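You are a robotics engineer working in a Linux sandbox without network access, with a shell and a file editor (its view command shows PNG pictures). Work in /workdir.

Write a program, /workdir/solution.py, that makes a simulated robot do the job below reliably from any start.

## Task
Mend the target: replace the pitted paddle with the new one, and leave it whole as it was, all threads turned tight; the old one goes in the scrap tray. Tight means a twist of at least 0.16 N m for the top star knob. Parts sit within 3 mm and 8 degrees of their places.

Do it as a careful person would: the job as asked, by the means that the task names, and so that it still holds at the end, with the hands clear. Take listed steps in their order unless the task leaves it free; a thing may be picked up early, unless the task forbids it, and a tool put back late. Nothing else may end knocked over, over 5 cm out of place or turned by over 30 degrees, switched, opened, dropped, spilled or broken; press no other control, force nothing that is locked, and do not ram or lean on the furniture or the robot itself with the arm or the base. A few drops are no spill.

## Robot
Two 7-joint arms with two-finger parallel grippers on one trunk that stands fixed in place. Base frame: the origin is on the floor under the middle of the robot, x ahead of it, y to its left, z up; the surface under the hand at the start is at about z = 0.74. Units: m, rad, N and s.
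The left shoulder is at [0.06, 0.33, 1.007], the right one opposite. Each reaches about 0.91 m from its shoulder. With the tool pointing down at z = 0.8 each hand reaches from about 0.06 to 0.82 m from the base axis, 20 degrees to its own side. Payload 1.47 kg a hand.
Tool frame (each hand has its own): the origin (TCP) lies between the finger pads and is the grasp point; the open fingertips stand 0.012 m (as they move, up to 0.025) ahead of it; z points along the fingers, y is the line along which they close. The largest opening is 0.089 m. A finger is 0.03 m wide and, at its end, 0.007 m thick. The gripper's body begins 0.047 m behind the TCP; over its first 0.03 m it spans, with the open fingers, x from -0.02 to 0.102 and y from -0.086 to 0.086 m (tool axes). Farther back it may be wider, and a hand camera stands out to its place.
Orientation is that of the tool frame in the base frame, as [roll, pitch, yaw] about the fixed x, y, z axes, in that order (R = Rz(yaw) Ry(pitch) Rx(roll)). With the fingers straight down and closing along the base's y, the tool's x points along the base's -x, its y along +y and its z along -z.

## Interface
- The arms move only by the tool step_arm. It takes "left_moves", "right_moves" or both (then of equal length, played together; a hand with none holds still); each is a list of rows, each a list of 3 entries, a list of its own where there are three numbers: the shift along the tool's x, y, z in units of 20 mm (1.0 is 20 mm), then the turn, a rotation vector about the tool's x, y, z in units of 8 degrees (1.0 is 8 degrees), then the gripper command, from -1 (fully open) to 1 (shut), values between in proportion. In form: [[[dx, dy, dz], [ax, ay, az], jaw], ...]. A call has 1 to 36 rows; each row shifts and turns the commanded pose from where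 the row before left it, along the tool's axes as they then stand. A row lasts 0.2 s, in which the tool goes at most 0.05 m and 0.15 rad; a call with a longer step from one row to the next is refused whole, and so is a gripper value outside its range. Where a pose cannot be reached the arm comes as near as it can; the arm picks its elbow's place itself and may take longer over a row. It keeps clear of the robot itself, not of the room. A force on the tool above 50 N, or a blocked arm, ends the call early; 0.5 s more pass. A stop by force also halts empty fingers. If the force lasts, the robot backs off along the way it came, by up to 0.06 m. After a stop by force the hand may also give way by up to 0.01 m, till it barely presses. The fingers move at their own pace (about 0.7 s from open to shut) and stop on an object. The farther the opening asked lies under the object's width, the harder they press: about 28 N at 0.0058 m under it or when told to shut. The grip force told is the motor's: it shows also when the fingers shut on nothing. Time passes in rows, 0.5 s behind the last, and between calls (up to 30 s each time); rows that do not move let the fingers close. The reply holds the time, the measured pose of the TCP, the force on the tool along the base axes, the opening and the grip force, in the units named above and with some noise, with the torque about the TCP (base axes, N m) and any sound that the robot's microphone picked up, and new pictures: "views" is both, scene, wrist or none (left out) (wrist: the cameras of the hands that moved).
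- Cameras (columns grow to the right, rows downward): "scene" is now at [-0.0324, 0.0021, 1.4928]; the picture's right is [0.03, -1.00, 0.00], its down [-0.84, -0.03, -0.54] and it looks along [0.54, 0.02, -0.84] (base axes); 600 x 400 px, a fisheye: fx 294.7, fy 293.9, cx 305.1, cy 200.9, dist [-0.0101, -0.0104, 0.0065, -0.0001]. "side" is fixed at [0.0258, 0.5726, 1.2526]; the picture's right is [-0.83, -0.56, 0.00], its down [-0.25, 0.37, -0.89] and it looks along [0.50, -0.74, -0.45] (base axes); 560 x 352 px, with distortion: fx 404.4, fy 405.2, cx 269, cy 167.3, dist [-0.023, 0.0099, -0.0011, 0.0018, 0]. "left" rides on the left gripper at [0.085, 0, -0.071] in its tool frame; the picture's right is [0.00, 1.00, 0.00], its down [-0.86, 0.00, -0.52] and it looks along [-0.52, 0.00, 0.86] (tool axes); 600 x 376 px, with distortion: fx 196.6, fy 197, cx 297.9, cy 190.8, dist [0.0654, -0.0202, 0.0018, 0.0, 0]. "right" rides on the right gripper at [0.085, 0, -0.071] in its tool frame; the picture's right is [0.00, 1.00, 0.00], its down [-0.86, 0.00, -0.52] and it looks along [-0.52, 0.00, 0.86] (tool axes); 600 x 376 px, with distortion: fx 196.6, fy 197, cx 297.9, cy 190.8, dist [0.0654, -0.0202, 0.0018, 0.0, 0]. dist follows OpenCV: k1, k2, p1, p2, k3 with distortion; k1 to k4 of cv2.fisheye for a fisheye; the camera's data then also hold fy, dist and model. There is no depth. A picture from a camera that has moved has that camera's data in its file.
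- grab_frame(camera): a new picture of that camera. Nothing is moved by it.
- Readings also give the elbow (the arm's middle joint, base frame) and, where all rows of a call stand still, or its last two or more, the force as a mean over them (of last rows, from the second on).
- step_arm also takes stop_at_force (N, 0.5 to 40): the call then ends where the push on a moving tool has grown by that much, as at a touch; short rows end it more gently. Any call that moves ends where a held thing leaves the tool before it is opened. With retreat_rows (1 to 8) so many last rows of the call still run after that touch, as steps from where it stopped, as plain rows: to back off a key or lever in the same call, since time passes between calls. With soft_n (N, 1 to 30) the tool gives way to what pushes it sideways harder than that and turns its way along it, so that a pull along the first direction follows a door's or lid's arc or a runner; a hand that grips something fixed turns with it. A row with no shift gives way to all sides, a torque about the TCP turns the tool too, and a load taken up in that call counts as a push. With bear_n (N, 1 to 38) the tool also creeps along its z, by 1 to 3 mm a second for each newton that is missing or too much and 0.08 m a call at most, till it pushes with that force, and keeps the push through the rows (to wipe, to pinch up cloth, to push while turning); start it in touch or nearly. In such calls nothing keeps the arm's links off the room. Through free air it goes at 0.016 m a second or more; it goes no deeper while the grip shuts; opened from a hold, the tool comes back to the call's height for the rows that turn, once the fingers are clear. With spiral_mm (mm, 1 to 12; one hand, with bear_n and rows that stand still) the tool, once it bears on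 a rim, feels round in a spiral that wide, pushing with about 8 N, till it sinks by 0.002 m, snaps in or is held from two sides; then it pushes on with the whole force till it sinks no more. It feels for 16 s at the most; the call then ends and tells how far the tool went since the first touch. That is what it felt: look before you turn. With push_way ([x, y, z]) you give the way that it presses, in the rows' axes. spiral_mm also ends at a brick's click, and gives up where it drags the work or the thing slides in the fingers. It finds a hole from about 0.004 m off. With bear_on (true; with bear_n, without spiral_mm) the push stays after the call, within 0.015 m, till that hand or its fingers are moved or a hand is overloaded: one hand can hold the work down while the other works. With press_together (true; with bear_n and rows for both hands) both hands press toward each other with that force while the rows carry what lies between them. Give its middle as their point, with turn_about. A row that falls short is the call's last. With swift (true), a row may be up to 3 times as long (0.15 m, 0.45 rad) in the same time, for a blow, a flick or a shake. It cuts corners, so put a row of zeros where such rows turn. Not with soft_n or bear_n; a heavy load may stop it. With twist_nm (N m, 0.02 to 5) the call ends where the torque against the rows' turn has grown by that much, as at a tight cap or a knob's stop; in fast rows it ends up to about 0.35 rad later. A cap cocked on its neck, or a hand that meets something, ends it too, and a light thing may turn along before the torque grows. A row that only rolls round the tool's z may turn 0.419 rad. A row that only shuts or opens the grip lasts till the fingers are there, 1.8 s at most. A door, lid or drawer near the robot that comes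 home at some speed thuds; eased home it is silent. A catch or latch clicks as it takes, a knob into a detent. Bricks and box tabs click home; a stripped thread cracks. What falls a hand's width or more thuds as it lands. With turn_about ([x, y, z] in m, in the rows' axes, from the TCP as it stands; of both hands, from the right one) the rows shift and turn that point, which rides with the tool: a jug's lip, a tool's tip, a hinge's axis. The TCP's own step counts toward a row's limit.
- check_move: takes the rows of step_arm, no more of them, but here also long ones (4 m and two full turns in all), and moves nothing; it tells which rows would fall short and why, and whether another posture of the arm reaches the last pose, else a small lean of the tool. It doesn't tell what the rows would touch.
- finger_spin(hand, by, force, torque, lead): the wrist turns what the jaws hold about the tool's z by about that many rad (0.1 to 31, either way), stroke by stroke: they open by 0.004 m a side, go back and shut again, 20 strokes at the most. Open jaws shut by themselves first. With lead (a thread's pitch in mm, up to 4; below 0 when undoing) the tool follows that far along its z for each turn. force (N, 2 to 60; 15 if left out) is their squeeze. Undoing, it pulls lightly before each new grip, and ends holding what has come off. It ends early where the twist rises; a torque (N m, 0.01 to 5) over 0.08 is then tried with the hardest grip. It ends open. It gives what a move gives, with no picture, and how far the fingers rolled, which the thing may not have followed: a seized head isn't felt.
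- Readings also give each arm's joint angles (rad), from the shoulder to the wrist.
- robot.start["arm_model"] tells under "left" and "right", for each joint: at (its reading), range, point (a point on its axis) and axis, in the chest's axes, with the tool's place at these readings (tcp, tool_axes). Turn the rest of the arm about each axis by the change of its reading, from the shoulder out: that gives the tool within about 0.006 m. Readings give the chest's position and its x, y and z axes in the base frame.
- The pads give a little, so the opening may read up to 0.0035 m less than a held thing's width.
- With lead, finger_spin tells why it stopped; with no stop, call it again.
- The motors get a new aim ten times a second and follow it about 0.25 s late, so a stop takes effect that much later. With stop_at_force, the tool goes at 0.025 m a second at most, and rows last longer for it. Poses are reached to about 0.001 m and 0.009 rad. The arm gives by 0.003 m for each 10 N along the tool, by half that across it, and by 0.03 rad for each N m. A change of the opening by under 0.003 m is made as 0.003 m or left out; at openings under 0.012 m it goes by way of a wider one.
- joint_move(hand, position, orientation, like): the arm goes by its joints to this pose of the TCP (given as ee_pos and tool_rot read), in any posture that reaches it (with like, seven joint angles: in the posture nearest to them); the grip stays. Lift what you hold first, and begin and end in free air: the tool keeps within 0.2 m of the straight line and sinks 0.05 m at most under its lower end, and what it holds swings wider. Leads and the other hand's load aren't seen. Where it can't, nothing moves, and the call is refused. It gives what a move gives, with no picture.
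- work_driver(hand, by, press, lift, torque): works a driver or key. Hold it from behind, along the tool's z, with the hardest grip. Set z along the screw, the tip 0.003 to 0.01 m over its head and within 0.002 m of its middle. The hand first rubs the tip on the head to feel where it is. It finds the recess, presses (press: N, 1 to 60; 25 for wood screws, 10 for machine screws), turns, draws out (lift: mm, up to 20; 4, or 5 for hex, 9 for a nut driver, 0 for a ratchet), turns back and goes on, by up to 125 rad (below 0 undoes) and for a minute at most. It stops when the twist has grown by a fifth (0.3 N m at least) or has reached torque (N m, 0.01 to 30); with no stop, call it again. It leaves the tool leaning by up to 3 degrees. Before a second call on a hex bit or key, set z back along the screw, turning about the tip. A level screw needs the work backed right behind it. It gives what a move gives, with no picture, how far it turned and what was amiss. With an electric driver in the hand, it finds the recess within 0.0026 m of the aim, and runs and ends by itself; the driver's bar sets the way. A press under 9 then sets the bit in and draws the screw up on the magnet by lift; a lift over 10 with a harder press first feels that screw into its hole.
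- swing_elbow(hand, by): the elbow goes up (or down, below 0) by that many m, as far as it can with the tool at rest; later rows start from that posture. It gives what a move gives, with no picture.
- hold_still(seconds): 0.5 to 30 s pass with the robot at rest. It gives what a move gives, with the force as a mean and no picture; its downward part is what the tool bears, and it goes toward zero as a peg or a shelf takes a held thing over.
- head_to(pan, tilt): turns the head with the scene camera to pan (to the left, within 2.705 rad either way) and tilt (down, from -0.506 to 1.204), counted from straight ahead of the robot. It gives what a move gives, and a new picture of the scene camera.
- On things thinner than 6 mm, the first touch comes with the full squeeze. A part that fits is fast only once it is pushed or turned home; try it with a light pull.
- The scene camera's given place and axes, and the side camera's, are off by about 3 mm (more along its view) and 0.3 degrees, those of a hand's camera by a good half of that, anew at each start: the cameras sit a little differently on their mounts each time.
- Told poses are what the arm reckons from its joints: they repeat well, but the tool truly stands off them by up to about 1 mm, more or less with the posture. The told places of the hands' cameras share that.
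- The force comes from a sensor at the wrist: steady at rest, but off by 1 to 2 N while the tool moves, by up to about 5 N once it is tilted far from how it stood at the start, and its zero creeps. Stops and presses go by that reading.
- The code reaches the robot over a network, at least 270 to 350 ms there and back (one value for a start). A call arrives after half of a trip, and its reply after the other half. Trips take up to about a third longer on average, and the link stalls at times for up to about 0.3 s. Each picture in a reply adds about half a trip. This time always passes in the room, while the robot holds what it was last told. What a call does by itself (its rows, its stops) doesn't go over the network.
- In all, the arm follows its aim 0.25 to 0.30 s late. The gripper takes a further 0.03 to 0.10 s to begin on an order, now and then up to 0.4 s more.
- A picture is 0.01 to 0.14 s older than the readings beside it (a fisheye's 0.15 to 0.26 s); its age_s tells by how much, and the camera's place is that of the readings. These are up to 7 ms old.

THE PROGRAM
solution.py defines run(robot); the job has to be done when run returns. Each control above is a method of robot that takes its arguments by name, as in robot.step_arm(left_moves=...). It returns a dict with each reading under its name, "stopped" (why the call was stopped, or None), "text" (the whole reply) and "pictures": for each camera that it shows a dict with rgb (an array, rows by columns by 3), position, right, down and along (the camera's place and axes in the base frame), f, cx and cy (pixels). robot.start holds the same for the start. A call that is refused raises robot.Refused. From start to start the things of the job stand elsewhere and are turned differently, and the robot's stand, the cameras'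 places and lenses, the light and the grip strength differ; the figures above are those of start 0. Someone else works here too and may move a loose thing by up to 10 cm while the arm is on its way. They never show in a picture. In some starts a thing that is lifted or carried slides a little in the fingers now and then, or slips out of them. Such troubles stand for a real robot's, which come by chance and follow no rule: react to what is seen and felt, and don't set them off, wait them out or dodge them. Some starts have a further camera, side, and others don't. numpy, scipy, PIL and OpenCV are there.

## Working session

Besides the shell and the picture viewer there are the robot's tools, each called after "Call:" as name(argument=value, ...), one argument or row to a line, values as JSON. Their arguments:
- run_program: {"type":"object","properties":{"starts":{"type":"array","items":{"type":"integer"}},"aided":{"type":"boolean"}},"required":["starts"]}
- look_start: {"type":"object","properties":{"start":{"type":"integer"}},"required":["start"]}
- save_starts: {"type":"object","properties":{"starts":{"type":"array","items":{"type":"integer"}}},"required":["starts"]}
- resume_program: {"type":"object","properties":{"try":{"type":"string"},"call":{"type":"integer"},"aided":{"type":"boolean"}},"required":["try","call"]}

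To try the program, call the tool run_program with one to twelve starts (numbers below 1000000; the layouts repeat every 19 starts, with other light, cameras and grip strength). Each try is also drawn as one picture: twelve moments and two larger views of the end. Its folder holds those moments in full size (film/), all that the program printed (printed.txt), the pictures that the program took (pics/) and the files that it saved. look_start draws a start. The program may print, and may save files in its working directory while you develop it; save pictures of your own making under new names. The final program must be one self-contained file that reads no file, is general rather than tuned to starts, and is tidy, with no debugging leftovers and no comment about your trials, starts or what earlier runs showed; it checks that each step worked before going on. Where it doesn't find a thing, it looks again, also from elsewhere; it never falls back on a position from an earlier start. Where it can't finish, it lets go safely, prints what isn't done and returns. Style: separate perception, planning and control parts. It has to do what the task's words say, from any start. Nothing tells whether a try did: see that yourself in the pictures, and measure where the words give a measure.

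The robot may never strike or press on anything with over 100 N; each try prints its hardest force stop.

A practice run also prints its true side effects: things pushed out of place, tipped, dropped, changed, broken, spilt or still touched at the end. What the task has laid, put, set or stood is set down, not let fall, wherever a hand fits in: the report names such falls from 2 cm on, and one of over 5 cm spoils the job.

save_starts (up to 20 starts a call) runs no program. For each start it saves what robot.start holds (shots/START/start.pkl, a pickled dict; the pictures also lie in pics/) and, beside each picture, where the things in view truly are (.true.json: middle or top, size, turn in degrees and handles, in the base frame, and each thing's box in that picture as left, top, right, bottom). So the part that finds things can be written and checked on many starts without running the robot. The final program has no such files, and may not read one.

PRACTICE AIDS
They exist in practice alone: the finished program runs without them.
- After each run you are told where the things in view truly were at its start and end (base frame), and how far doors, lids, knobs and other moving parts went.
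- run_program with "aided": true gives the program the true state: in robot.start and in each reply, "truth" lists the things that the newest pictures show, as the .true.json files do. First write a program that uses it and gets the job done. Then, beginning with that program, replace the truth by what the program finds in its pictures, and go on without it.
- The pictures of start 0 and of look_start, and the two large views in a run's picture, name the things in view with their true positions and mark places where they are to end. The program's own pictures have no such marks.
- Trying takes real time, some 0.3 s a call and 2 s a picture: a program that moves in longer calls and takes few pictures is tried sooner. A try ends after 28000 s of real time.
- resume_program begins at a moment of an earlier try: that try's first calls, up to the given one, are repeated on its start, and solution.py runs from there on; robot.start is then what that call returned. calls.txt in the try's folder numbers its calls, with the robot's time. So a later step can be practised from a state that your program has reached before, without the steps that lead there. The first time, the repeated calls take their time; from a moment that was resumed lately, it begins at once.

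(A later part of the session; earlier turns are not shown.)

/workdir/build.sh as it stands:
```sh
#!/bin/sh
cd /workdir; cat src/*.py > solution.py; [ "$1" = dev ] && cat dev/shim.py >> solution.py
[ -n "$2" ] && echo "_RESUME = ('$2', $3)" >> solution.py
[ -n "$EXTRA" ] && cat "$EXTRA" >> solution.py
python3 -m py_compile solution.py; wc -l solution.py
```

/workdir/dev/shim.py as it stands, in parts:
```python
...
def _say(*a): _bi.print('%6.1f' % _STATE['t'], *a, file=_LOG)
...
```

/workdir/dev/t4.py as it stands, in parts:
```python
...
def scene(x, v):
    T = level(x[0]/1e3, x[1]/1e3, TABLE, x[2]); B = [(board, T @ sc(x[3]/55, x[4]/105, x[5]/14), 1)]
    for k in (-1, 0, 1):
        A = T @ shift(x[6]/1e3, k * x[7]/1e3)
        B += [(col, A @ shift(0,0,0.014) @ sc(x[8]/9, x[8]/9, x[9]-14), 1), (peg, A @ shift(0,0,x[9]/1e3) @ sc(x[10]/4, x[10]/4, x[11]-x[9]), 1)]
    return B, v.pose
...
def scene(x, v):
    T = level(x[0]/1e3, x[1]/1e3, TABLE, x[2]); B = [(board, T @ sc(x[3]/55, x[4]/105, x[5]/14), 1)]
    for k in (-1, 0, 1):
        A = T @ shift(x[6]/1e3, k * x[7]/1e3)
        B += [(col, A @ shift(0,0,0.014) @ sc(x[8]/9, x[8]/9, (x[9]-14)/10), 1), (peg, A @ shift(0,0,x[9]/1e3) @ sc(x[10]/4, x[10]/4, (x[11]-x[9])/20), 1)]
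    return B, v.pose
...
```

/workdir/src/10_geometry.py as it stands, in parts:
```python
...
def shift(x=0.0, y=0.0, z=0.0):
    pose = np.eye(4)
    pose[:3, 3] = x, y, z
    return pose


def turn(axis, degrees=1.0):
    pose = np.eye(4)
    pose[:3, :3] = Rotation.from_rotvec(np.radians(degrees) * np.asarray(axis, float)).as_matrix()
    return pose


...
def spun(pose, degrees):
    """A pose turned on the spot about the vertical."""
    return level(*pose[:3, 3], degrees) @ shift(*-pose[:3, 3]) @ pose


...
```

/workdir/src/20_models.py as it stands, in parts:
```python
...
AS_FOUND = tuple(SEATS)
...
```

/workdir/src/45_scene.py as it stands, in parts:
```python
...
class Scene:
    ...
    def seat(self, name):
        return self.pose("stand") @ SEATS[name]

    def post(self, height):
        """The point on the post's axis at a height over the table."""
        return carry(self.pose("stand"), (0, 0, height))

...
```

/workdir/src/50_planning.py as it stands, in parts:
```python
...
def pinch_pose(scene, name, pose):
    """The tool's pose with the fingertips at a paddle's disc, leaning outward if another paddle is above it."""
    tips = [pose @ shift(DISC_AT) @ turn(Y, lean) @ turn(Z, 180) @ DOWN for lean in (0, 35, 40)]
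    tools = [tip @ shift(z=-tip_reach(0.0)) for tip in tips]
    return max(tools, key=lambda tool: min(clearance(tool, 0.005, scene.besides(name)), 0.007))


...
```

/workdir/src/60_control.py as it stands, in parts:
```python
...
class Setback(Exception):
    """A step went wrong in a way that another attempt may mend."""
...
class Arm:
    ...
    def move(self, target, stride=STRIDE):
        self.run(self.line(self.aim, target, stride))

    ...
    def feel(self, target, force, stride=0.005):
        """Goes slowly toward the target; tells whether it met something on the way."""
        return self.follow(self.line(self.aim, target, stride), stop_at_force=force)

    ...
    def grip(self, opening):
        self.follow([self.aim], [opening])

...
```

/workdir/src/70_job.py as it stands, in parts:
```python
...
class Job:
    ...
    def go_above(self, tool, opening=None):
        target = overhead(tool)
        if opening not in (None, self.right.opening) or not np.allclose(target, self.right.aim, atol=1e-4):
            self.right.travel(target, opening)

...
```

```bash
cd /workdir && cat > dev/extra_white.py <<'E'
AS_MENDED = AS_FOUND
_K = {}
def _knock(job):
    r, sc, name = job.right, job.scene, 'white paddle'
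    rng = np.random.default_rng(int(abs(sc.post(0)[0]) * 1e5))
    total = rng.choice([7, -7, 14, -18, 33]); _say('KNOCK', total)
    for a in ([total] if abs(total) < 20 else [total / 2, total]):
        line = spun(sc.seat(name), a); tool = pinch_pose(sc, name, line); back = tool @ shift(z=-0.05)
        job.go_above(back, 0.07)
        if not (r.feel(back, 3) or r.feel(tool, 3)):
            for o in (0.013, 0.005, 0.02): r.grip(o)
        r.move(r.aim @ shift(z=-0.05), 0.02); job.go_above(r.aim)
_lift = Job.lift
def _lift2(self):
    if self.held == 'knob' and 'knob' in self.scene.stack and not _K.get('a'):
        _K['a'] = 1; r = self.right
        r.feel(shift(z=0.012) @ r.aim, 5); r.feel(shift(z=-0.03) @ r.aim, 3); r.grip(0.05); _say('LEFT ON TIP')
        raise Setback('test: left on the tip')
    _lift(self)
Job.lift = _lift2
_so = Job.slide_on
def _so2(self, seat, slack):
    _K['n'] = _K.get('n', 0) + 1
    if _K['n'] == 1:
        self.grip = shift(*self.grip[:3, 3] + (0.004, 0, -0.003)) @ turn(Y, 8) @ shift(*-self.grip[:3, 3]) @ self.grip; _say('WRONG LEAN')
    _so(self, seat, slack)
    if not _K.get('b'):
        _K['b'] = 1; self.right.grip(0.05); _say('LEFT ON TIP 2')
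        raise Setback('test: left on the tip')
Job.slide_on = _so2
_steps = Job.steps
def _st(self):
    s = _steps(self)
    return [s[0], ('knock', lambda: _knock(self)), s[-1]] + ([s[1], s[8], s[-1]] if _KNOB else [])
Job.steps = _st
_KNOB = True
E
EXTRA=dev/extra_white.py ./build.sh dev
```

```text
2107 solution.py
```

Call:
run_program(
  starts=[5,7,2,4,12,14],
  aided=true,
)

```text
start 5: the program ran to its end; ended at 1619 s after 660 calls; force stops 0; side effects: none; picture: runs/040_start5/film.png
truly, at the start (base frame, m): target stand middle [0.621, -0.07, 0.826], turned -98.0 degrees; white paddle middle [0.615, -0.11, 0.789], turned -98.0 degrees; brass sleeve middle [0.621, -0.07, 0.813], turned -98.0 degrees; new paddle middle [0.453, -0.145, 0.759], turned 136.0 degrees; brass sleeve middle [0.621, -0.069, 0.861], turned -98.0 degrees; yellow paddle middle [0.615, -0.11, 0.884], turned -98.0 degrees; top star knob middle [0.621, -0.07, 0.914], turned -98.0 degrees; pitted paddle middle [0.626, -0.029, 0.836], turned 82.0 degrees; scrap tray top [0.485, 0.14, 0.744], turned -90.0 degrees; scrap tray middle [0.485, 0.14, 0.755], turned -90.0 degrees
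truly, at the end (base frame, m): target stand middle [0.621, -0.07, 0.826], turned -98.0 degrees; white paddle middle [0.614, -0.109, 0.789], turned -99.0 degrees; brass sleeve middle [0.62, -0.07, 0.813], turned -98.0 degrees; new paddle middle [0.453, -0.145, 0.759], turned 136.0 degrees; brass sleeve middle [0.621, -0.07, 0.861], turned -96.0 degrees; yellow paddle middle [0.614, -0.109, 0.884], turned -100.0 degrees; top star knob middle [0.621, -0.07, 0.914], turned 153.0 degrees; pitted paddle middle [0.625, -0.03, 0.836], turned 83.0 degrees; scrap tray top [0.485, 0.14, 0.744], turned -90.0 degrees; patch pack middle [0.395, -0.43, 0.749], turned -86.0 degrees; mop box middle [0.495, -0.43, 0.748], turned -86.0 degrees; wooden peg block middle [0.49, -0.27, 0.765], turned -90.0 degrees; mailer left inner wall middle [0.43, -0.558, 0.741], turned to 0.0 degrees (shut 90.0, open 0.0); mailer left wall top middle [0.43, -0.59, 0.741], turned to 0.0 degrees (shut 90.0, open 0.0); mailer left front ear middle [0.346, -0.63, 0.741], turned to -0.0 degrees (shut 90.0, open 0.0)
truly, parts that move: mailer left inner wall turns from 90 (shut) to 0 (open) degrees: 0 at the start, 0 to 0 on the way, 0 at the end; mailer left wall top turns from 90 (shut) to 0 (open) degrees: 0 at the start, 0 to 0 on the way, 0 at the end; mailer left front ear turns from 90 (shut) to 0 (open) degrees: -0 at the start, -0 to -0 on the way, -0 at the end; mailer left back ear turns from 90 (shut) to 0 (open) degrees: 0 at the start, 0 to 0 on the way, 0 at the end; mailer left lid wing turns from 90 (shut) to 0 (open) degrees: 0 at the start, 0 to 0 on the way, 0 at the end; mailer left outer wall turns from 90 (shut) to 0 (open) degrees: -0 at the start, -0 to -0 on the way, -0 at the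 end
276 Trying to unscrew the knob: test: left on the tip
374 Trying to screw the knob on tight: test: left on the tip

start 7: the program ran to its end; ended at 542 s after 185 calls; force stops 0; side effects: none; picture: runs/040_start7/film.png
truly, at the start (base frame, m): target stand middle [0.372, -0.078, 0.826], turned -105.0 degrees; white paddle middle [0.362, -0.117, 0.789], turned -105.0 degrees; brass sleeve middle [0.372, -0.078, 0.813], turned -105.0 degrees; new paddle middle [0.262, -0.24, 0.759], turned -100.0 degrees; brass sleeve middle [0.373, -0.078, 0.861], turned -105.0 degrees; yellow paddle middle [0.362, -0.117, 0.884], turned -105.0 degrees; top star knob middle [0.372, -0.078, 0.914], turned -105.0 degrees; pitted paddle middle [0.383, -0.039, 0.836], turned 75.0 degrees; scrap tray top [0.385, 0.14, 0.744], turned -90.0 degrees; wooden peg block middle [0.39, -0.27, 0.765], turned -90.0 degrees; scrap tray middle [0.385, 0.14, 0.755], turned -90.0 degrees
truly, at the end (base frame, m): target stand middle [0.373, -0.079, 0.826], turned -106.0 degrees; white paddle middle [0.362, -0.118, 0.789], turned -106.0 degrees; brass sleeve middle [0.373, -0.079, 0.813], turned -106.0 degrees; new paddle middle [0.262, -0.24, 0.759], turned -100.0 degrees; brass sleeve middle [0.373, -0.079, 0.861], turned -105.0 degrees; yellow paddle middle [0.363, -0.118, 0.884], turned -105.0 degrees; top star knob middle [0.373, -0.079, 0.914], turned -56.0 degrees; pitted paddle middle [0.384, -0.04, 0.836], turned 75.0 degrees; scrap tray top [0.385, 0.14, 0.744], turned -90.0 degrees; patch pack middle [0.295, -0.43, 0.749], turned -86.0 degrees; mop box middle [0.395, -0.43, 0.748], turned -86.0 degrees; wooden peg block middle [0.39, -0.27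, 0.765], turned -90.0 degrees; mailer left inner wall middle [0.33, -0.558, 0.741], turned to 0.0 degrees (shut 90.0, open 0.0); mailer left wall top middle [0.33, -0.59, 0.741], turned to 0.0 degrees (shut 90.0, open 0.0); mailer left outer wall middle [0.33, -0.622, 0.741], turned to -0.0 degrees (shut 90.0, open 0.0)
truly, parts that move: mailer left inner wall turns from 90 (shut) to 0 (open) degrees: 0 at the start, 0 to 0 on the way, 0 at the end; mailer left wall top turns from 90 (shut) to 0 (open) degrees: 0 at the start, 0 to 0 on the way, 0 at the end; mailer left outer wall turns from 90 (shut) to 0 (open) degrees: -0 at the start, -0 to -0 on the way, -0 at the end; mailer left lid wing turns from 90 (shut) to 0 (open) degrees: 0 at the start, 0 to 0 on the way, 0 at the end; mailer left back ear turns from 90 (shut) to 0 (open) degrees: 0 at the start, 0 to 0 on the way, 0 at the end
212 Trying to unscrew the knob: test: left on the tip
352 Trying to screw the knob on tight: test: left on the tip

start 2: the program ran to its end; ended at 881 s after 283 calls; force stops 0; side effects: none; picture: runs/040_start2/film.png
truly, at the start (base frame, m): target stand middle [0.454, -0.076, 0.826], turned -98.0 degrees; white paddle middle [0.449, -0.115, 0.789], turned -98.0 degrees; brass sleeve middle [0.454, -0.076, 0.813], turned -98.0 degrees; new paddle middle [0.278, -0.196, 0.759], turned -65.0 degrees; brass sleeve middle [0.454, -0.075, 0.861], turned -98.0 degrees; yellow paddle middle [0.449, -0.115, 0.884], turned -98.0 degrees; top star knob middle [0.454, -0.076, 0.914], turned -98.0 degrees; pitted paddle middle [0.46, -0.035, 0.837], turned 82.0 degrees; scrap tray top [0.435, 0.14, 0.744], turned -90.0 degrees; scrap tray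 middle [0.435, 0.14, 0.755], turned -90.0 degrees; wooden peg block middle [0.402, -0.288, 0.765], turned -80.0 degrees
truly, at the end (base frame, m): target stand middle [0.454, -0.076, 0.826], turned -98.0 degrees; white paddle middle [0.448, -0.116, 0.789], turned -99.0 degrees; brass sleeve middle [0.455, -0.076, 0.813], turned -99.0 degrees; new paddle middle [0.278, -0.196, 0.759], turned -65.0 degrees; brass sleeve middle [0.454, -0.076, 0.861], turned -110.0 degrees; yellow paddle middle [0.437, -0.112, 0.884], turned -116.0 degrees; top star knob middle [0.432, 0.034, 0.754], turned 138.0 degrees; pitted paddle middle [0.468, -0.038, 0.836], turned 70.0 degrees; scrap tray top [0.435, 0.14, 0.744], turned -90.0 degrees; patch pack middle [0.345, -0.43, 0.749], turned -86.0 degrees; wooden peg block middle [0.402, -0.288, 0.765], turned -80.0 degrees; mop box middle [0.445, -0.43, 0.748], turned -86.0 degrees; mailer left inner wall middle [0.38, -0.558, 0.741], turned to 0.0 degrees (shut 90.0, open 0.0); mailer left wall top middle [0.38, -0.59, 0.741], turned to 0.0 degrees (shut 90.0, open 0.0); mailer left outer wall middle [0.38, -0.622, 0.741], turned to -0.0 degrees (shut 90.0, open 0.0); mailer left front ear middle [0.296, -0.63, 0.741], turned to -0.0 degrees (shut 90.0, open 0.0)
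truly, parts that move: mailer left inner wall turns from 90 (shut) to 0 (open) degrees: 0 at the start, 0 to 0 on the way, 0 at the end; mailer left wall top turns from 90 (shut) to 0 (open) degrees: 0 at the start, 0 to 0 on the way, 0 at the end; mailer left outer wall turns from 90 (shut) to 0 (open) degrees: -0 at the start, -0 to -0 on the way, -0 at the end; mailer left front ear turns from 90 (shut) to 0 (open) degrees: -0 at the start, -0 to -0 on the way, -0 at the end; mailer left lid wing turns from 90 (shut) to 0 (open) degrees: 0 at the start, 0 to 0 on the way, 0 at the end; mailer left back ear turns from 90 (shut) to 0 (open) degrees: 0 at the start, 0 to 0 on the way, 0 at the end
272 Trying to unscrew the knob: test: left on the tip
374 Trying to screw the knob on tight: test: left on the tip

start 4: the program ran to its end; ended at 1117 s after 414 calls; force stops 0; side effects: none; picture: runs/040_start4/film.png
truly, at the start (base frame, m): target stand middle [0.395, -0.177, 0.826], turned -94.0 degrees; white paddle middle [0.392, -0.217, 0.789], turned -94.0 degrees; brass sleeve middle [0.395, -0.177, 0.813], turned -94.0 degrees; new paddle middle [0.576, -0.223, 0.759], turned -43.0 degrees; brass sleeve middle [0.395, -0.176, 0.861], turned -94.0 degrees; yellow paddle middle [0.392, -0.217, 0.884], turned -94.0 degrees; top star knob middle [0.395, -0.177, 0.914], turned -94.0 degrees; pitted paddle middle [0.398, -0.136, 0.837], turned 86.0 degrees; scrap tray top [0.435, 0.04, 0.744], turned -90.0 degrees; wooden peg block middle [0.44, -0.37, 0.765], turned -90.0 degrees; patch pack middle [0.345, -0.53, 0.749], turned -86.0 degrees; scrap tray middle [0.435, 0.04, 0.755], turned -90.0 degrees; mop box middle [0.445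, -0.53, 0.748], turned -86.0 degrees
truly, at the end (base frame, m): target stand middle [0.394, -0.177, 0.826], turned -93.0 degrees; white paddle middle [0.392, -0.217, 0.789], turned -92.0 degrees; brass sleeve middle [0.394, -0.176, 0.813], turned -92.0 degrees; new paddle middle [0.576, -0.223, 0.759], turned -43.0 degrees; brass sleeve middle [0.394, -0.177, 0.861], turned -80.0 degrees; yellow paddle middle [0.408, -0.215, 0.884], turned -70.0 degrees; top star knob middle [0.453, -0.263, 0.754], turned -81.0 degrees; pitted paddle middle [0.387, -0.137, 0.836], turned 100.0 degrees; scrap tray top [0.435, 0.04, 0.744], turned -90.0 degrees; wooden peg block middle [0.441, -0.371, 0.765], turned -91.0 degrees; patch pack middle [0.345, -0.53, 0.749], turned -86.0 degrees; mop box middle [0.445, -0.53, 0.748], turned -86.0 degrees
truly, parts that move: mailer left inner wall turns from 90 (shut) to 0 (open) degrees: 0 at the start, 0 to 0 on the way, 0 at the end; mailer left wall top turns from 90 (shut) to 0 (open) degrees: 0 at the start, 0 to 0 on the way, 0 at the end; mailer left lid wing turns from 90 (shut) to 0 (open) degrees: 0 at the start, 0 to 0 on the way, 0 at the end; mailer left front ear turns from 90 (shut) to 0 (open) degrees: -0 at the start, -0 to -0 on the way, -0 at the end; mailer left outer wall turns from 90 (shut) to 0 (open) degrees: -0 at the start, -0 to -0 on the way, -0 at the end
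284 Trying to unscrew the knob: test: left on the tip
316 Trying to unscrew the knob: the knob does not come off

start 12: the program ran to its end; ended at 1132 s after 456 calls; force stops 0; side effects: none; picture: runs/040_start12/film.png
truly, at the start (base frame, m): target stand middle [0.532, -0.103, 0.826], turned -55.0 degrees; white paddle middle [0.555, -0.136, 0.789], turned -55.0 degrees; brass sleeve middle [0.532, -0.103, 0.813], turned -55.0 degrees; new paddle middle [0.453, -0.315, 0.773], turned -105.0 degrees; brass sleeve middle [0.532, -0.102, 0.861], turned -55.0 degrees; yellow paddle middle [0.555, -0.136, 0.884], turned -55.0 degrees; top star knob middle [0.532, -0.103, 0.914], turned -55.0 degrees; pitted paddle middle [0.509, -0.07, 0.836], turned 125.0 degrees; scrap tray top [0.535, 0.14, 0.744], turned -90.0 degrees; wooden peg block middle [0.51, -0.311, 0.765], turned -90.0 degrees; patch pack middle [0.445, -0.43, 0.749], turned -86.0 degrees; mop box middle [0.545, -0.43, 0.748], turned -86.0 degrees; scrap tray middle [0.535, 0.14, 0.755], turned -90.0 degrees
truly, at the end (base frame, m): target stand middle [0.532, -0.104, 0.826], turned -55.0 degrees; white paddle middle [0.555, -0.136, 0.789], turned -55.0 degrees; brass sleeve middle [0.532, -0.103, 0.813], turned -55.0 degrees; new paddle middle [0.453, -0.315, 0.773], turned -105.0 degrees; brass sleeve middle [0.532, -0.103, 0.861], turned -65.0 degrees; yellow paddle middle [0.545, -0.141, 0.884], turned -71.0 degrees; top star knob middle [0.532, -0.104, 0.914], turned -60.0 degrees; pitted paddle middle [0.515, -0.067, 0.836], turned 114.0 degrees; scrap tray top [0.535, 0.14, 0.744], turned -90.0 degrees; patch pack middle [0.445, -0.43, 0.749], turned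 -86.0 degrees; wooden peg block middle [0.51, -0.311, 0.765], turned -90.0 degrees; mop box middle [0.545, -0.43, 0.748], turned -86.0 degrees; mailer left inner wall middle [0.48, -0.558, 0.741], turned to 0.0 degrees (shut 90.0, open 0.0)
truly, parts that move: mailer left inner wall turns from 90 (shut) to 0 (open) degrees: 0 at the start, 0 to 0 on the way, 0 at the end; mailer left wall top turns from 90 (shut) to 0 (open) degrees: 0 at the start, 0 to 0 on the way, 0 at the end; mailer left back ear turns from 90 (shut) to 0 (open) degrees: 0 at the start, 0 to 0 on the way, 0 at the end; mailer left outer wall turns from 90 (shut) to 0 (open) degrees: -0 at the start, -0 to -0 on the way, -0 at the end; mailer left front ear turns from 90 (shut) to 0 (open) degrees: -0 at the start, -0 to -0 on the way, -0 at the end; mailer left lid wing turns from 90 (shut) to 0 (open) degrees: 0 at the start, 0 to 0 on the way, 0 at the end
52 Trying to knock: the right arm did not get where it was sent
294 Trying to unscrew the knob: test: left on the tip

start 14: the program ran to its end; ended at 629 s after 231 calls; force stops 0; side effects: none; picture: runs/040_start14/film.png
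truly, at the start (base frame, m): target stand middle [0.475, -0.221, 0.826], turned -96.0 degrees; white paddle middle [0.47, -0.261, 0.789], turned -96.0 degrees; brass sleeve middle [0.475, -0.221, 0.813], turned -96.0 degrees; new paddle middle [0.315, -0.508, 0.746], turned -159.0 degrees; brass sleeve middle [0.475, -0.221, 0.861], turned -96.0 degrees; yellow paddle middle [0.47, -0.261, 0.884], turned -96.0 degrees; top star knob middle [0.475, -0.221, 0.914], turned -96.0 degrees; pitted paddle middle [0.479, -0.181, 0.837], turned 84.0 degrees; scrap tray top [0.385, -0.01, 0.744], turned -90.0 degrees; wooden peg block middle [0.398, -0.424, 0.765], turned -92.0 degrees; mop box middle [0.395, -0.58, 0.748], turned -86.0 degrees; patch pack middle [0.295, -0.584, 0.749], turned -86.0 degrees; scrap tray middle [0.385, -0.01, 0.755], turned -90.0 degrees; mailer left inner wall middle [0.33, -0.708, 0.741], turned to 0.0 degrees (shut 90.0, open 0.0)
truly, at the end (base frame, m): target stand middle [0.475, -0.221, 0.826], turned -96.0 degrees; white paddle middle [0.47, -0.261, 0.789], turned -98.0 degrees; brass sleeve middle [0.475, -0.222, 0.813], turned -104.0 degrees; new paddle middle [0.315, -0.508, 0.746], turned -159.0 degrees; brass sleeve middle [0.475, -0.221, 0.861], turned -96.0 degrees; yellow paddle middle [0.472, -0.261, 0.884], turned -93.0 degrees; top star knob middle [0.475, -0.221, 0.914], turned -152.0 degrees; pitted paddle middle [0.479, -0.181, 0.836], turned 85.0 degrees; scrap tray top [0.385, -0.01, 0.744], turned -90.0 degrees; wooden peg block middle [0.398, -0.424, 0.765], turned -92.0 degrees; patch pack middle [0.295, -0.584, 0.749], turned -86.0 degrees; mop box middle [0.395, -0.58, 0.748], turned -86.0 degrees
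truly, parts that move: mailer left inner wall turns from 90 (shut) to 0 (open) degrees: 0 at the start, 0 to 0 on the way, 0 at the end; mailer left wall top turns from 90 (shut) to 0 (open) degrees: 0 at the start, 0 to 0 on the way, 0 at the end
282 Trying to unscrew the knob: test: left on the tip
418 Trying to screw the knob on tight: the knob does not go down the post
```

```bash
cd /workdir; for s in 5 7 2 4 12 14; do echo "--- $s"; grep -E "PRINT|=====|KNOCK|LEFT ON|WRONG|CRASH" runs/040_start$s/trace.txt | cut -c1-130; done
```

```text
--- 5
  33.9 ===== find the target and the new paddle True
  33.9 KNOCK -18
  70.7 ===== knock True
 160.7 ===== check the target True
 275.7 LEFT ON TIP
 275.7 PRINT Trying to unscrew the knob: test: left on the tip
 337.0 ===== unscrew the knob True
 352.4 WRONG LEAN
 374.2 LEFT ON TIP 2
 374.2 PRINT Trying to screw the knob on tight: test: left on the tip
 436.4 PRINT Trying to screw the knob on tight: the fingers did not get hold of the knob
 526.8 PRINT Trying to screw the knob on tight: the fingers did not get hold of the knob
 637.1 PRINT Trying to screw the knob on tight: the knob lay awkwardly and has to be picked up anew
 692.9 PRINT Trying to screw the knob on tight: the knob lay awkwardly and has to be picked up anew
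 749.1 PRINT Trying to screw the knob on tight: the knob is not where it was
 813.2 PRINT Trying to screw the knob on tight: the knob is not where it was
 989.1 ===== screw the knob on tight True
 998.3 PRINT Trying to check the target: the yellow paddle is not where it was
1094.5 PRINT Trying to check the target: the yellow paddle is not to be found
1186.8 PRINT Trying to check the target: the yellow paddle is not to be found
1278.6 PRINT Trying to check the target: the yellow paddle is not to be found
1370.7 PRINT Trying to check the target: the yellow paddle is not to be found
1459.9 PRINT Trying to check the target: the yellow paddle is not to be found
1522.7 PRINT Trying to check the target: the yellow paddle is not where it was
1614.1 ===== check the target True
1618.4 ===== let go and draw back True
--- 7
  33.5 ===== find the target and the new paddle True
  33.5 KNOCK -18
  64.0 ===== knock True
  76.6 ===== check the target True
 212.4 LEFT ON TIP
 212.4 PRINT Trying to unscrew the knob: test: left on the tip
 264.3 ===== unscrew the knob True
 296.9 WRONG LEAN
 352.1 LEFT ON TIP 2
 352.1 PRINT Trying to screw the knob on tight: test: left on the tip
 502.9 ===== screw the knob on tight True
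 534.1 ===== check the target True
 541.6 ===== let go and draw back True
--- 2
  31.4 ===== find the target and the new paddle True
  31.4 KNOCK 14
  69.4 ===== knock True
 159.2 ===== check the target True
 271.8 LEFT ON TIP
 271.8 PRINT Trying to unscrew the knob: test: left on the tip
 324.0 ===== unscrew the knob True
 341.4 WRONG LEAN
 374.0 LEFT ON TIP 2
 374.0 PRINT Trying to screw the knob on tight: test: left on the tip
 382.3 PRINT Trying to screw the knob on tight: there is no room to grip the knob
 453.9 PRINT Trying to screw the knob on tight: there is no room to grip the knob
 529.3 PRINT Trying to screw the knob on tight: there is no room to grip the knob
 600.2 PRINT Trying to screw the knob on tight: there is no room to grip the knob
 680.6 PRINT Trying to screw the knob on tight: there is no room to grip the knob
 782.7 PRINT Trying to screw the knob on tight: there is no room to grip the knob
 851.9 PRINT Trying to screw the knob on tight: there is no room to grip the knob
 851.9 ===== screw the knob on tight False
 881.0 ===== let go and draw back True
 881.0 PRINT Not done: screw the knob on tight; check the target
--- 4
  32.5 ===== find the target and the new paddle True
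  32.5 KNOCK -18
  72.5 ===== knock True
 167.4 ===== check the target True
 284.1 LEFT ON TIP
 284.1 PRINT Trying to unscrew the knob: test: left on the tip
 315.7 PRINT Trying to unscrew the knob: the knob does not come off
 382.3 ===== unscrew the knob True
 398.8 WRONG LEAN
 439.7 LEFT ON TIP 2
 439.7 PRINT Trying to screw the knob on tight: test: left on the tip
 519.6 PRINT Trying to screw the knob on tight: the knob is not where it was
 592.3 PRINT Trying to screw the knob on tight: the knob is not where it was
 684.0 PRINT Trying to screw the knob on tight: the knob is not where it was
 779.4 PRINT Trying to screw the knob on tight: the knob is not where it was
 863.2 PRINT Trying to screw the knob on tight: the knob is not where it was
1010.0 PRINT Trying to screw the knob on tight: the knob is not where it was
1103.4 PRINT Trying to screw the knob on tight: the knob is not where it was
1103.4 ===== screw the knob on tight False
1116.3 ===== let go and draw back True
1116.3 PRINT Not done: screw the knob on tight; check the target
--- 12
  34.2 ===== find the target and the new paddle True
  34.2 KNOCK 14
  52.4 PRINT Trying to knock: the right arm did not get where it was sent
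  63.0 KNOCK 14
  87.6 ===== knock True
 177.9 ===== check the target True
 293.6 LEFT ON TIP
 293.6 PRINT Trying to unscrew the knob: test: left on the tip
 355.4 ===== unscrew the knob True
 373.9 WRONG LEAN
 416.9 LEFT ON TIP 2
 416.9 PRINT Trying to screw the knob on tight: test: left on the tip
 573.3 ===== screw the knob on tight True
 582.5 PRINT Trying to check the target: the yellow paddle is not where it was
 663.7 PRINT Trying to check the target: the yellow paddle is not to be found
 740.5 PRINT Trying to check the target: the yellow paddle is not to be found
 819.5 PRINT Trying to check the target: the yellow paddle is not to be found
 895.4 PRINT Trying to check the target: the yellow paddle is not to be found
 970.9 PRINT Trying to check the target: the yellow paddle is not to be found
1048.1 PRINT Trying to check the target: the yellow paddle is not to be found
1125.5 PRINT Trying to check the target: the yellow paddle is not to be found
1125.5 ===== check the target False
1132.3 ===== let go and draw back True
1132.3 PRINT Not done: check the target
--- 14
  37.0 ===== find the target and the new paddle True
  37.0 KNOCK 14
  74.7 ===== knock True
 165.4 ===== check the target True
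 282.5 LEFT ON TIP
 282.5 PRINT Trying to unscrew the knob: test: left on the tip
 340.4 ===== unscrew the knob True
 356.7 WRONG LEAN
 417.9 PRINT Trying to screw the knob on tight: the knob does not go down the post
 427.9 LEFT ON TIP 2
 427.9 PRINT Trying to screw the knob on tight: test: left on the tip
 571.6 ===== screw the knob on tight True
 626.3 ===== check the target True
 629.2 ===== let go and draw back True
```

```bash
cd /workdir && cat dev/tr.sh; dev/tr.sh 040_start2 31 160 210 | grep -v "   off"
```

```text
#!/bin/sh
# tr.sh run t0 t1 [width]
awk -v a=$2 -v b=$3 '$1+0>=a && $1+0<=b' /workdir/runs/$1/trace.txt | grep -v " off " | sed 's/bring_over_post/bop/; s/stop_at_force/saf/; s/  */ /g; s/(right hand): force the row.s lin.*/f/' | cut -c1-${4:-190}
 31.4 #15 circle_stand.view_from.travel r 13 [ 0.4538 -0.0747 0.9849] F [0.0, -0.2, 0.0] Tz 0.0 w 0.0889 
 31.4 calibrate True [-0.0408 0.195 2.6907 -0.0484 0.0602 0.0337] 
 31.4 refine tray 4 0.84 at [0.435 0.139 0.74 ] err [ 0.4 -1. -0.2] yaw 89.8/-90 tilt 0.0/0
 31.4 refine tray 4 0.56 at [0.451 0.153 0.74 ] err [16.3 13.3 -0.1] yaw 0.3/-90 tilt 0.0/0
 31.4 refine tray 4 0.57 at [0.451 0.153 0.74 ] err [16.3 13.2 -0.1] yaw -179.7/-90 tilt 0.0/0
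 31.4 refine tray 4 0.16 at [0.443 0.143 0.74 ] err [ 8.4 2.8 -0. ] yaw 112.1/-90 tilt 0.0/0
 31.4 refine tray 4 0.31 at [0.436 0.153 0.74 ] err [ 1.3 13.2 -0.2] yaw -179.9/-90 tilt 0.0/0
 31.4 refine new paddle 4 0.97 at [ 0.26 -0.159 0.755] err [-0.6 0.6 0.9] yaw -64.7/-65 tilt 7.4/7
 31.4 refine new paddle 4 0.56 at [ 0.315 -0.281 0.757] err [ 21. -48. 1.6] yaw 113.3/-65 tilt 4.6/7
 31.4 refine new paddle 4 0.95 at [ 0.259 -0.159 0.753] err [-1.3 0.9 0. ] yaw -63.6/-65 tilt 8.8/7
 31.4 refine new paddle 4 0.54 at [ 0.323 -0.276 0.751] err [ 24.8 -45.9 -0.8] yaw 120.9/-65 tilt 10.4/7
 31.4 refine new paddle 4 0.32 at [ 0.295 -0.295 0.759] err [ 14.5 -58.8 1.3] yaw 94.2/-65 tilt 5.5/7
 31.4 refine new paddle 4 0.35 at [ 0.272 -0.143 0.762] err [ 1.8 13.3 5. ] yaw -78.9/-65 tilt 7.9/7
 31.4 refine new paddle 4 0.49 at [ 0.252 -0.142 0.753] err [-8.7 17.8 0.3] yaw -64.3/-65 tilt 8.4/7
 31.4 refine new paddle 4 0.24 at [ 0.25 -0.139 0.752] err [-14. 18.6 -7.6] yaw -69.8/-65 tilt 108.0/7
 31.4 refine new paddle 4 0.89 at [ 0.259 -0.156 0.755] err [-2. 3.2 0.7] yaw -65.0/-65 tilt 7.1/7
 31.4 refine new paddle 4 0.31 at [ 0.255 -0.152 0.752] err [-8.4 6.8 -4.4] yaw -68.7/-65 tilt 94.1/7
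 31.4 refine new paddle 4 0.97 at [ 0.26 -0.159 0.755] err [-0.6 0.6 1. ] yaw -64.6/-65 tilt 7.5/7
 31.4 refine new paddle 4 0.35 at [ 0.262 -0.158 0.756] err [-5.1 -1.4 -4.6] yaw -74.9/-65 tilt 91.7/7
 31.4 refine new paddle 4 0.97 at [ 0.261 -0.16 0.754] err [-0.4 0.1 1. ] yaw -64.7/-65 tilt 8.2/7
 31.4 refine new paddle 4 0.29 at [ 0.269 -0.164 0.759] err [-1.9 -7.3 -3.5] yaw -79.6/-65 tilt 94.3/7
 31.4 refine new paddle 4 0.43 at [ 0.27 -0.177 0.757] err [ 7.5 -18.2 2.4] yaw -66.9/-65 tilt 6.1/7
 31.4 refine new paddle 4 0.09 at [ 0.272 -0.186 0.76 ] err [ 14.3 -25.5 -2.9] yaw -60.1/-65 tilt 90.9/7
 31.4 refine new paddle 4 0.17 at [ 0.285 -0.214 0.759] err [-9.1 19.4 -0.3] yaw 112.8/-65 tilt 2.9/7
 31.4 refine new paddle 4 0.03 at [ 0.287 -0.214 0.76 ] err [-6.1 19.7 2.2] yaw 111.9/-65 tilt 90.0/7
 31.4 refine new paddle 4 0.35 at [ 0.289 -0.223 0.758] err [-4.6 10.2 0.6] yaw 112.5/-65 tilt 2.3/7
 31.4 refine new paddle 4 0.11 at [ 0.292 -0.227 0.76 ] err [-0. 7.2 3.3] yaw 110.6/-65 tilt 88.6/7
 31.4 refine new paddle 4 0.45 at [ 0.296 -0.236 0.749] err [ 2.4 -4.4 0.8] yaw 113.3/-65 tilt 15.3/7
 31.4 refine new paddle 4 0.19 at [ 0.3 -0.242 0.759] err [ 6.1 -9. -2.5] yaw 113.7/-65 tilt 80.1/7
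 31.4 refine new paddle 4 0.43 at [ 0.307 -0.259 0.752] err [ 12.6 -27.2 1.8] yaw 114.6/-65 tilt 13.5/7
 31.4 refine new paddle 4 0.22 at [ 0.305 -0.255 0.756] err [ 10.7 -21.8 -4.7] yaw 113.4/-65 tilt 80.4/7
 31.4 refine new paddle 4 0.51 at [ 0.316 -0.271 0.759] err [ 19.3 -39.4 3.4] yaw 117.3/-65 tilt 4.6/7
 31.4 refine new paddle 4 0.24 at [ 0.314 -0.268 0.752] err [ 15.3 -36.5 -6.7] yaw 120.0/-65 tilt 86.5/7
 31.4 refine block 4 0.80 at [ 0.401 -0.289 0.74 ] err [-1. -0.5 -0.1] yaw 99.8/-80 tilt 0.0/0
 31.4 refine block 4 0.12 at [ 0.398 -0.286 0.74 ] err [-4.5 1.7 0. ] yaw 122.9/-80 tilt 0.0/0
 31.4 refine block 4 0.10 at [ 0.403 -0.295 0.74 ] err [ 1.4 -7.4 -0. ] yaw 73.0/-80 tilt 0.0/0
 31.4 refine block 4 0.13 at [ 0.352 -0.615 0.74 ] err [ -49.7 -327.2 0. ] yaw 150.0/-80 tilt 0.0/0
 31.4 refine block 4 0.24 at [ 0.449 -0.277 0.74 ] err [46.5 11.5 0.1] yaw 9.5/-80 tilt 0.0/0
 31.4 refine block 4 0.22 at [ 0.585 -0.714 0.74 ] err [ 182.8 -426.4 0. ] yaw 40.8/-80 tilt 0.0/0
 31.4 refine block 4 0.85 at [ 0.401 -0.288 0.74 ] err [-0.8 -0.4 -0.3] yaw -80.2/-80 tilt 0.0/0
 31.4 ===== find the target and the new paddle True
 31.4 KNOCK 14
 51.8 #17 _knock.go_above.travel r 36 [ 0.4646 -0.18 0.9854] F [-0.7, 2.0, -0.6] Tz 0.0 w 0.0699 
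 53.0 #18 _knock.go_above.travel r 2 [ 0.4641 -0.1856 0.9847] F [-0.4, 2.2, -0.9] Tz -0.02 w 0.0699 
 59.3 #19 _knock.feel r 27 {'saf': 3} [ 0.4649 -0.1853 0.8501] F [-0.6, 2.1, -0.6] Tz -0.04 w 0.0699 
 62.1 #20 _knock.feel r 10 {'saf': 3} [ 0.4621 -0.1567 0.8095] F [-0.5, 2.2, -0.5] Tz -0.04 w 0.0699 
 63.6 #21 _knock.grip r 1 [ 0.4619 -0.1568 0.8097] F [-0.5, 2.1, -0.4] Tz -0.04 w 0.0133 
 64.8 #22 _knock.grip r 1 [ 0.4619 -0.1569 0.8097] F [-0.5, 2.2, -0.4] Tz -0.03 w 0.0044 
 66.1 #23 _knock.grip r 1 [ 0.4619 -0.1568 0.8097] F [-0.5, 2.3, -0.4] Tz -0.04 w 0.0195 
 67.5 #24 _knock.move r 3 [ 0.4647 -0.1856 0.8501] F [-0.8, 2.3, -0.7] Tz -0.06 w 0.0195 
 69.4 #25 _knock.go_above.travel r 5 [ 0.4646 -0.1853 0.9854] F [-0.5, 2.2, -0.6] Tz -0.04 w 0.0195 
 69.4 ===== knock True
 73.0 #26 circle_stand.view_from.travel r 14 [ 0.4541 -0.075 0.9854] F [0.4, 0.1, 0.2] Tz 0.0 w 0.0195 
 77.0 #28 circle_stand.view_from.travel r 13 [ 0.4537 -0.0753 0.9853] F [0.1, 0.3, 0.0] Tz 0.0 w 0.0195 
 80.9 #30 circle_stand.view_from.travel r 13 [ 0.4539 -0.0751 0.9853] F [-0.4, 0.1, -0.3] Tz -0.01 w 0.0195 
 80.9 calibrate True [ 0.32 -0.1517 2.6419 -0.0831 0.0439 0.0506] 
 80.9 refine white paddle 3 0.83 at [ 0.454 -0.075 0.788] err [-0.9 0.4 -0.6] yaw -85.2/-85 tilt 0.1/0
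 80.9 refine white paddle 3 0.83 at [ 0.454 -0.075 0.788] err [-0.9 0.4 -0.5] yaw -85.3/-85 tilt 0.1/0
 80.9 refine white paddle 3 0.45 at [ 0.454 -0.075 0.797] err [-4.6 0.2 8.3] yaw -90.9/-85 tilt 1.0/0
 80.9 refine pitted paddle 3 0.95 at [ 0.454 -0.075 0.836] err [-0.5 1.5 -1.3] yaw 93.4/93 tilt 1.9/2
 80.9 refine yellow paddle 3 0.97 at [ 0.454 -0.075 0.884] err [-0.8 0.6 -0.9] yaw -95.2/-95 tilt 2.1/3
 92.7 #32 true_up.go_above.travel r 35 [ 0.4436 -0.1428 0.9846] F [0.2, 0.2, 0.1] Tz 0.0 w 0.0705 
 94.7 #33 inspect_target.true_up.feel r 6 {'saf': 3} [ 0.4445 -0.1426 0.9601] F [0.0, 0.0, -0.1] Tz 0.0 w 0.0705 
 97.8 #34 inspect_target.true_up.feel r 11 {'saf': 3} [ 0.4441 -0.1424 0.9099] F [0.0, 0.0, 0.2] Tz 0.0 w 0.0705 
 99.2 #35 inspect_target.true_up.grip r 1 [ 0.4441 -0.1424 0.91 ] F [0.1, 0.2, 0.2] Tz 0.0 w 0.0127 
 100.5 #36 inspect_target.true_up.grip r 1 [ 0.4441 -0.1424 0.91 ] F [0.2, 0.1, 0.1] Tz 0.0 w 0.0057 
 101.7 #37 inspect_target.true_up.grip r 1 [ 0.4441 -0.1424 0.91 ] F [0.0, 0.1, 0.2] Tz 0.01 w 0.0195 
 103.2 #38 inspect_target.true_up.move r 3 [ 0.4441 -0.1427 0.9596] F [0.0, 0.1, 0.1] Tz -0.01 w 0.0195 
 105.2 #39 true_up.view_from.travel r 6 [ 0.4541 -0.0751 0.9847] F [0.3, -0.1, 0.4] Tz -0.01 w 0.0195 
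 108.2 #41 true_up.view_from.travel r 8 [ 0.4541 -0.0752 0.9847] F [0.1, -0.1, 0.2] Tz 0.0 w 0.0195 
 108.2 refine yellow paddle 2 0.98 at [ 0.454 -0.075 0.885] err [-0.6 -0.1 -0.7] yaw -97.9/-98 tilt 2.9/3
 113.5 #43 true_up.go_above.travel r 19 [ 0.4637 -0.0076 0.9847] F [-0.1, 0.1, 0.3] Tz 0.01 w 0.0699 
 117.3 #44 inspect_target.true_up.feel r 15 {'saf': 3} [ 0.4641 -0.0079 0.9115] F [0.1, -0.1, 0.2] Tz -0.01 w 0.0699 
 120.4 #45 inspect_target.true_up.feel r 11 {'saf': 3} [ 0.464 -0.0077 0.8612] F [0.3, 0.0, 0.1] Tz 0.0 w 0.0699 
 121.8 #46 inspect_target.true_up.grip r 1 [ 0.4641 -0.0077 0.8616] F [0.1, 0.0, 0.0] Tz 0.0 w 0.0133 
 123.1 #47 inspect_target.true_up.grip r 1 [ 0.4641 -0.0077 0.8616] F [0.1, 0.1, 0.1] Tz 0.0 w 0.0047 
 124.3 #48 inspect_target.true_up.grip r 1 [ 0.4641 -0.0077 0.8616] F [0.1, 0.0, 0.3] Tz 0.01 w 0.0195 
 125.8 #49 inspect_target.true_up.move r 3 [ 0.4634 -0.0082 0.9112] F [0.2, -0.1, 0.0] Tz 0.0 w 0.0195 
 128.0 #50 true_up.view_from.travel r 7 [ 0.4538 -0.0753 0.9851] F [0.2, 0.0, 0.0] Tz -0.01 w 0.0195 
 131.0 #52 true_up.view_from.travel r 8 [ 0.4537 -0.0752 0.9851] F [0.2, -0.1, 0.1] Tz 0.0 w 0.0195 
 131.0 refine pitted paddle 2 0.90 at [ 0.454 -0.075 0.836] err [ 0.4 1.1 -1.4] yaw 82.1/82 tilt 2.0/2
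 138.4 #54 true_up.go_above.travel r 30 [ 0.4374 -0.1846 0.9854] F [-0.6, 2.6, -0.5] Tz -0.09 w 0.0699 
 144.7 #55 inspect_target.true_up.feel r 27 {'saf': 3} [ 0.4379 -0.1848 0.8501] F [-0.6, 2.2, -0.7] Tz -0.09 w 0.0699 
 147.6 #56 inspect_target.true_up.feel r 10 {'saf': 3} [ 0.4415 -0.1563 0.8096] F [-0.6, 1.9, -0.5] Tz -0.09 w 0.0699 
 149.0 #57 inspect_target.true_up.grip r 1 [ 0.4415 -0.1566 0.8097] F [-0.7, 2.1, -0.5] Tz -0.1 w 0.0133 
 150.3 #58 inspect_target.true_up.grip r 1 [ 0.4416 -0.1567 0.8097] F [-0.3, 2.0, -0.4] Tz -0.08 w 0.0047 
 151.5 #59 inspect_target.true_up.grip r 1 [ 0.4416 -0.1566 0.8097] F [-0.6, 2.0, -0.4] Tz -0.09 w 0.02 
 153.0 #60 inspect_target.true_up.move r 3 [ 0.4374 -0.185 0.8501] F [-0.7, 2.1, -0.5] Tz -0.1 w 0.02 
 156.2 #61 true_up.view_from.travel r 12 [ 0.4545 -0.0753 0.9845] F [0.3, -0.2, -0.1] Tz -0.01 w 0.02 
 159.2 #63 true_up.view_from.travel r 8 [ 0.4541 -0.0755 0.9846] F [0.0, 0.0, 0.1] Tz 0.0 w 0.02 
 159.2 refine white paddle 2 0.84 at [ 0.454 -0.075 0.788] err [-1.1 0.7 -0.6] yaw -98.5/-99 tilt 0.4/0
 159.2 refine white paddle 2 0.86 at [ 0.454 -0.075 0.788] err [-1.3 0.7 -1.1] yaw -98.8/-99 tilt 0.3/0
 159.2 refine white paddle 2 0.57 at [ 0.454 -0.075 0.792] err [-4. 1.3 3.7] yaw -103.0/-99 tilt 1.3/0
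 159.2 ===== check the target True
 159.2 grasp knob back 0.173 cost 0.0 open 0.052 [0. 0. 0.0217] yaw -248 room 0.0161
```

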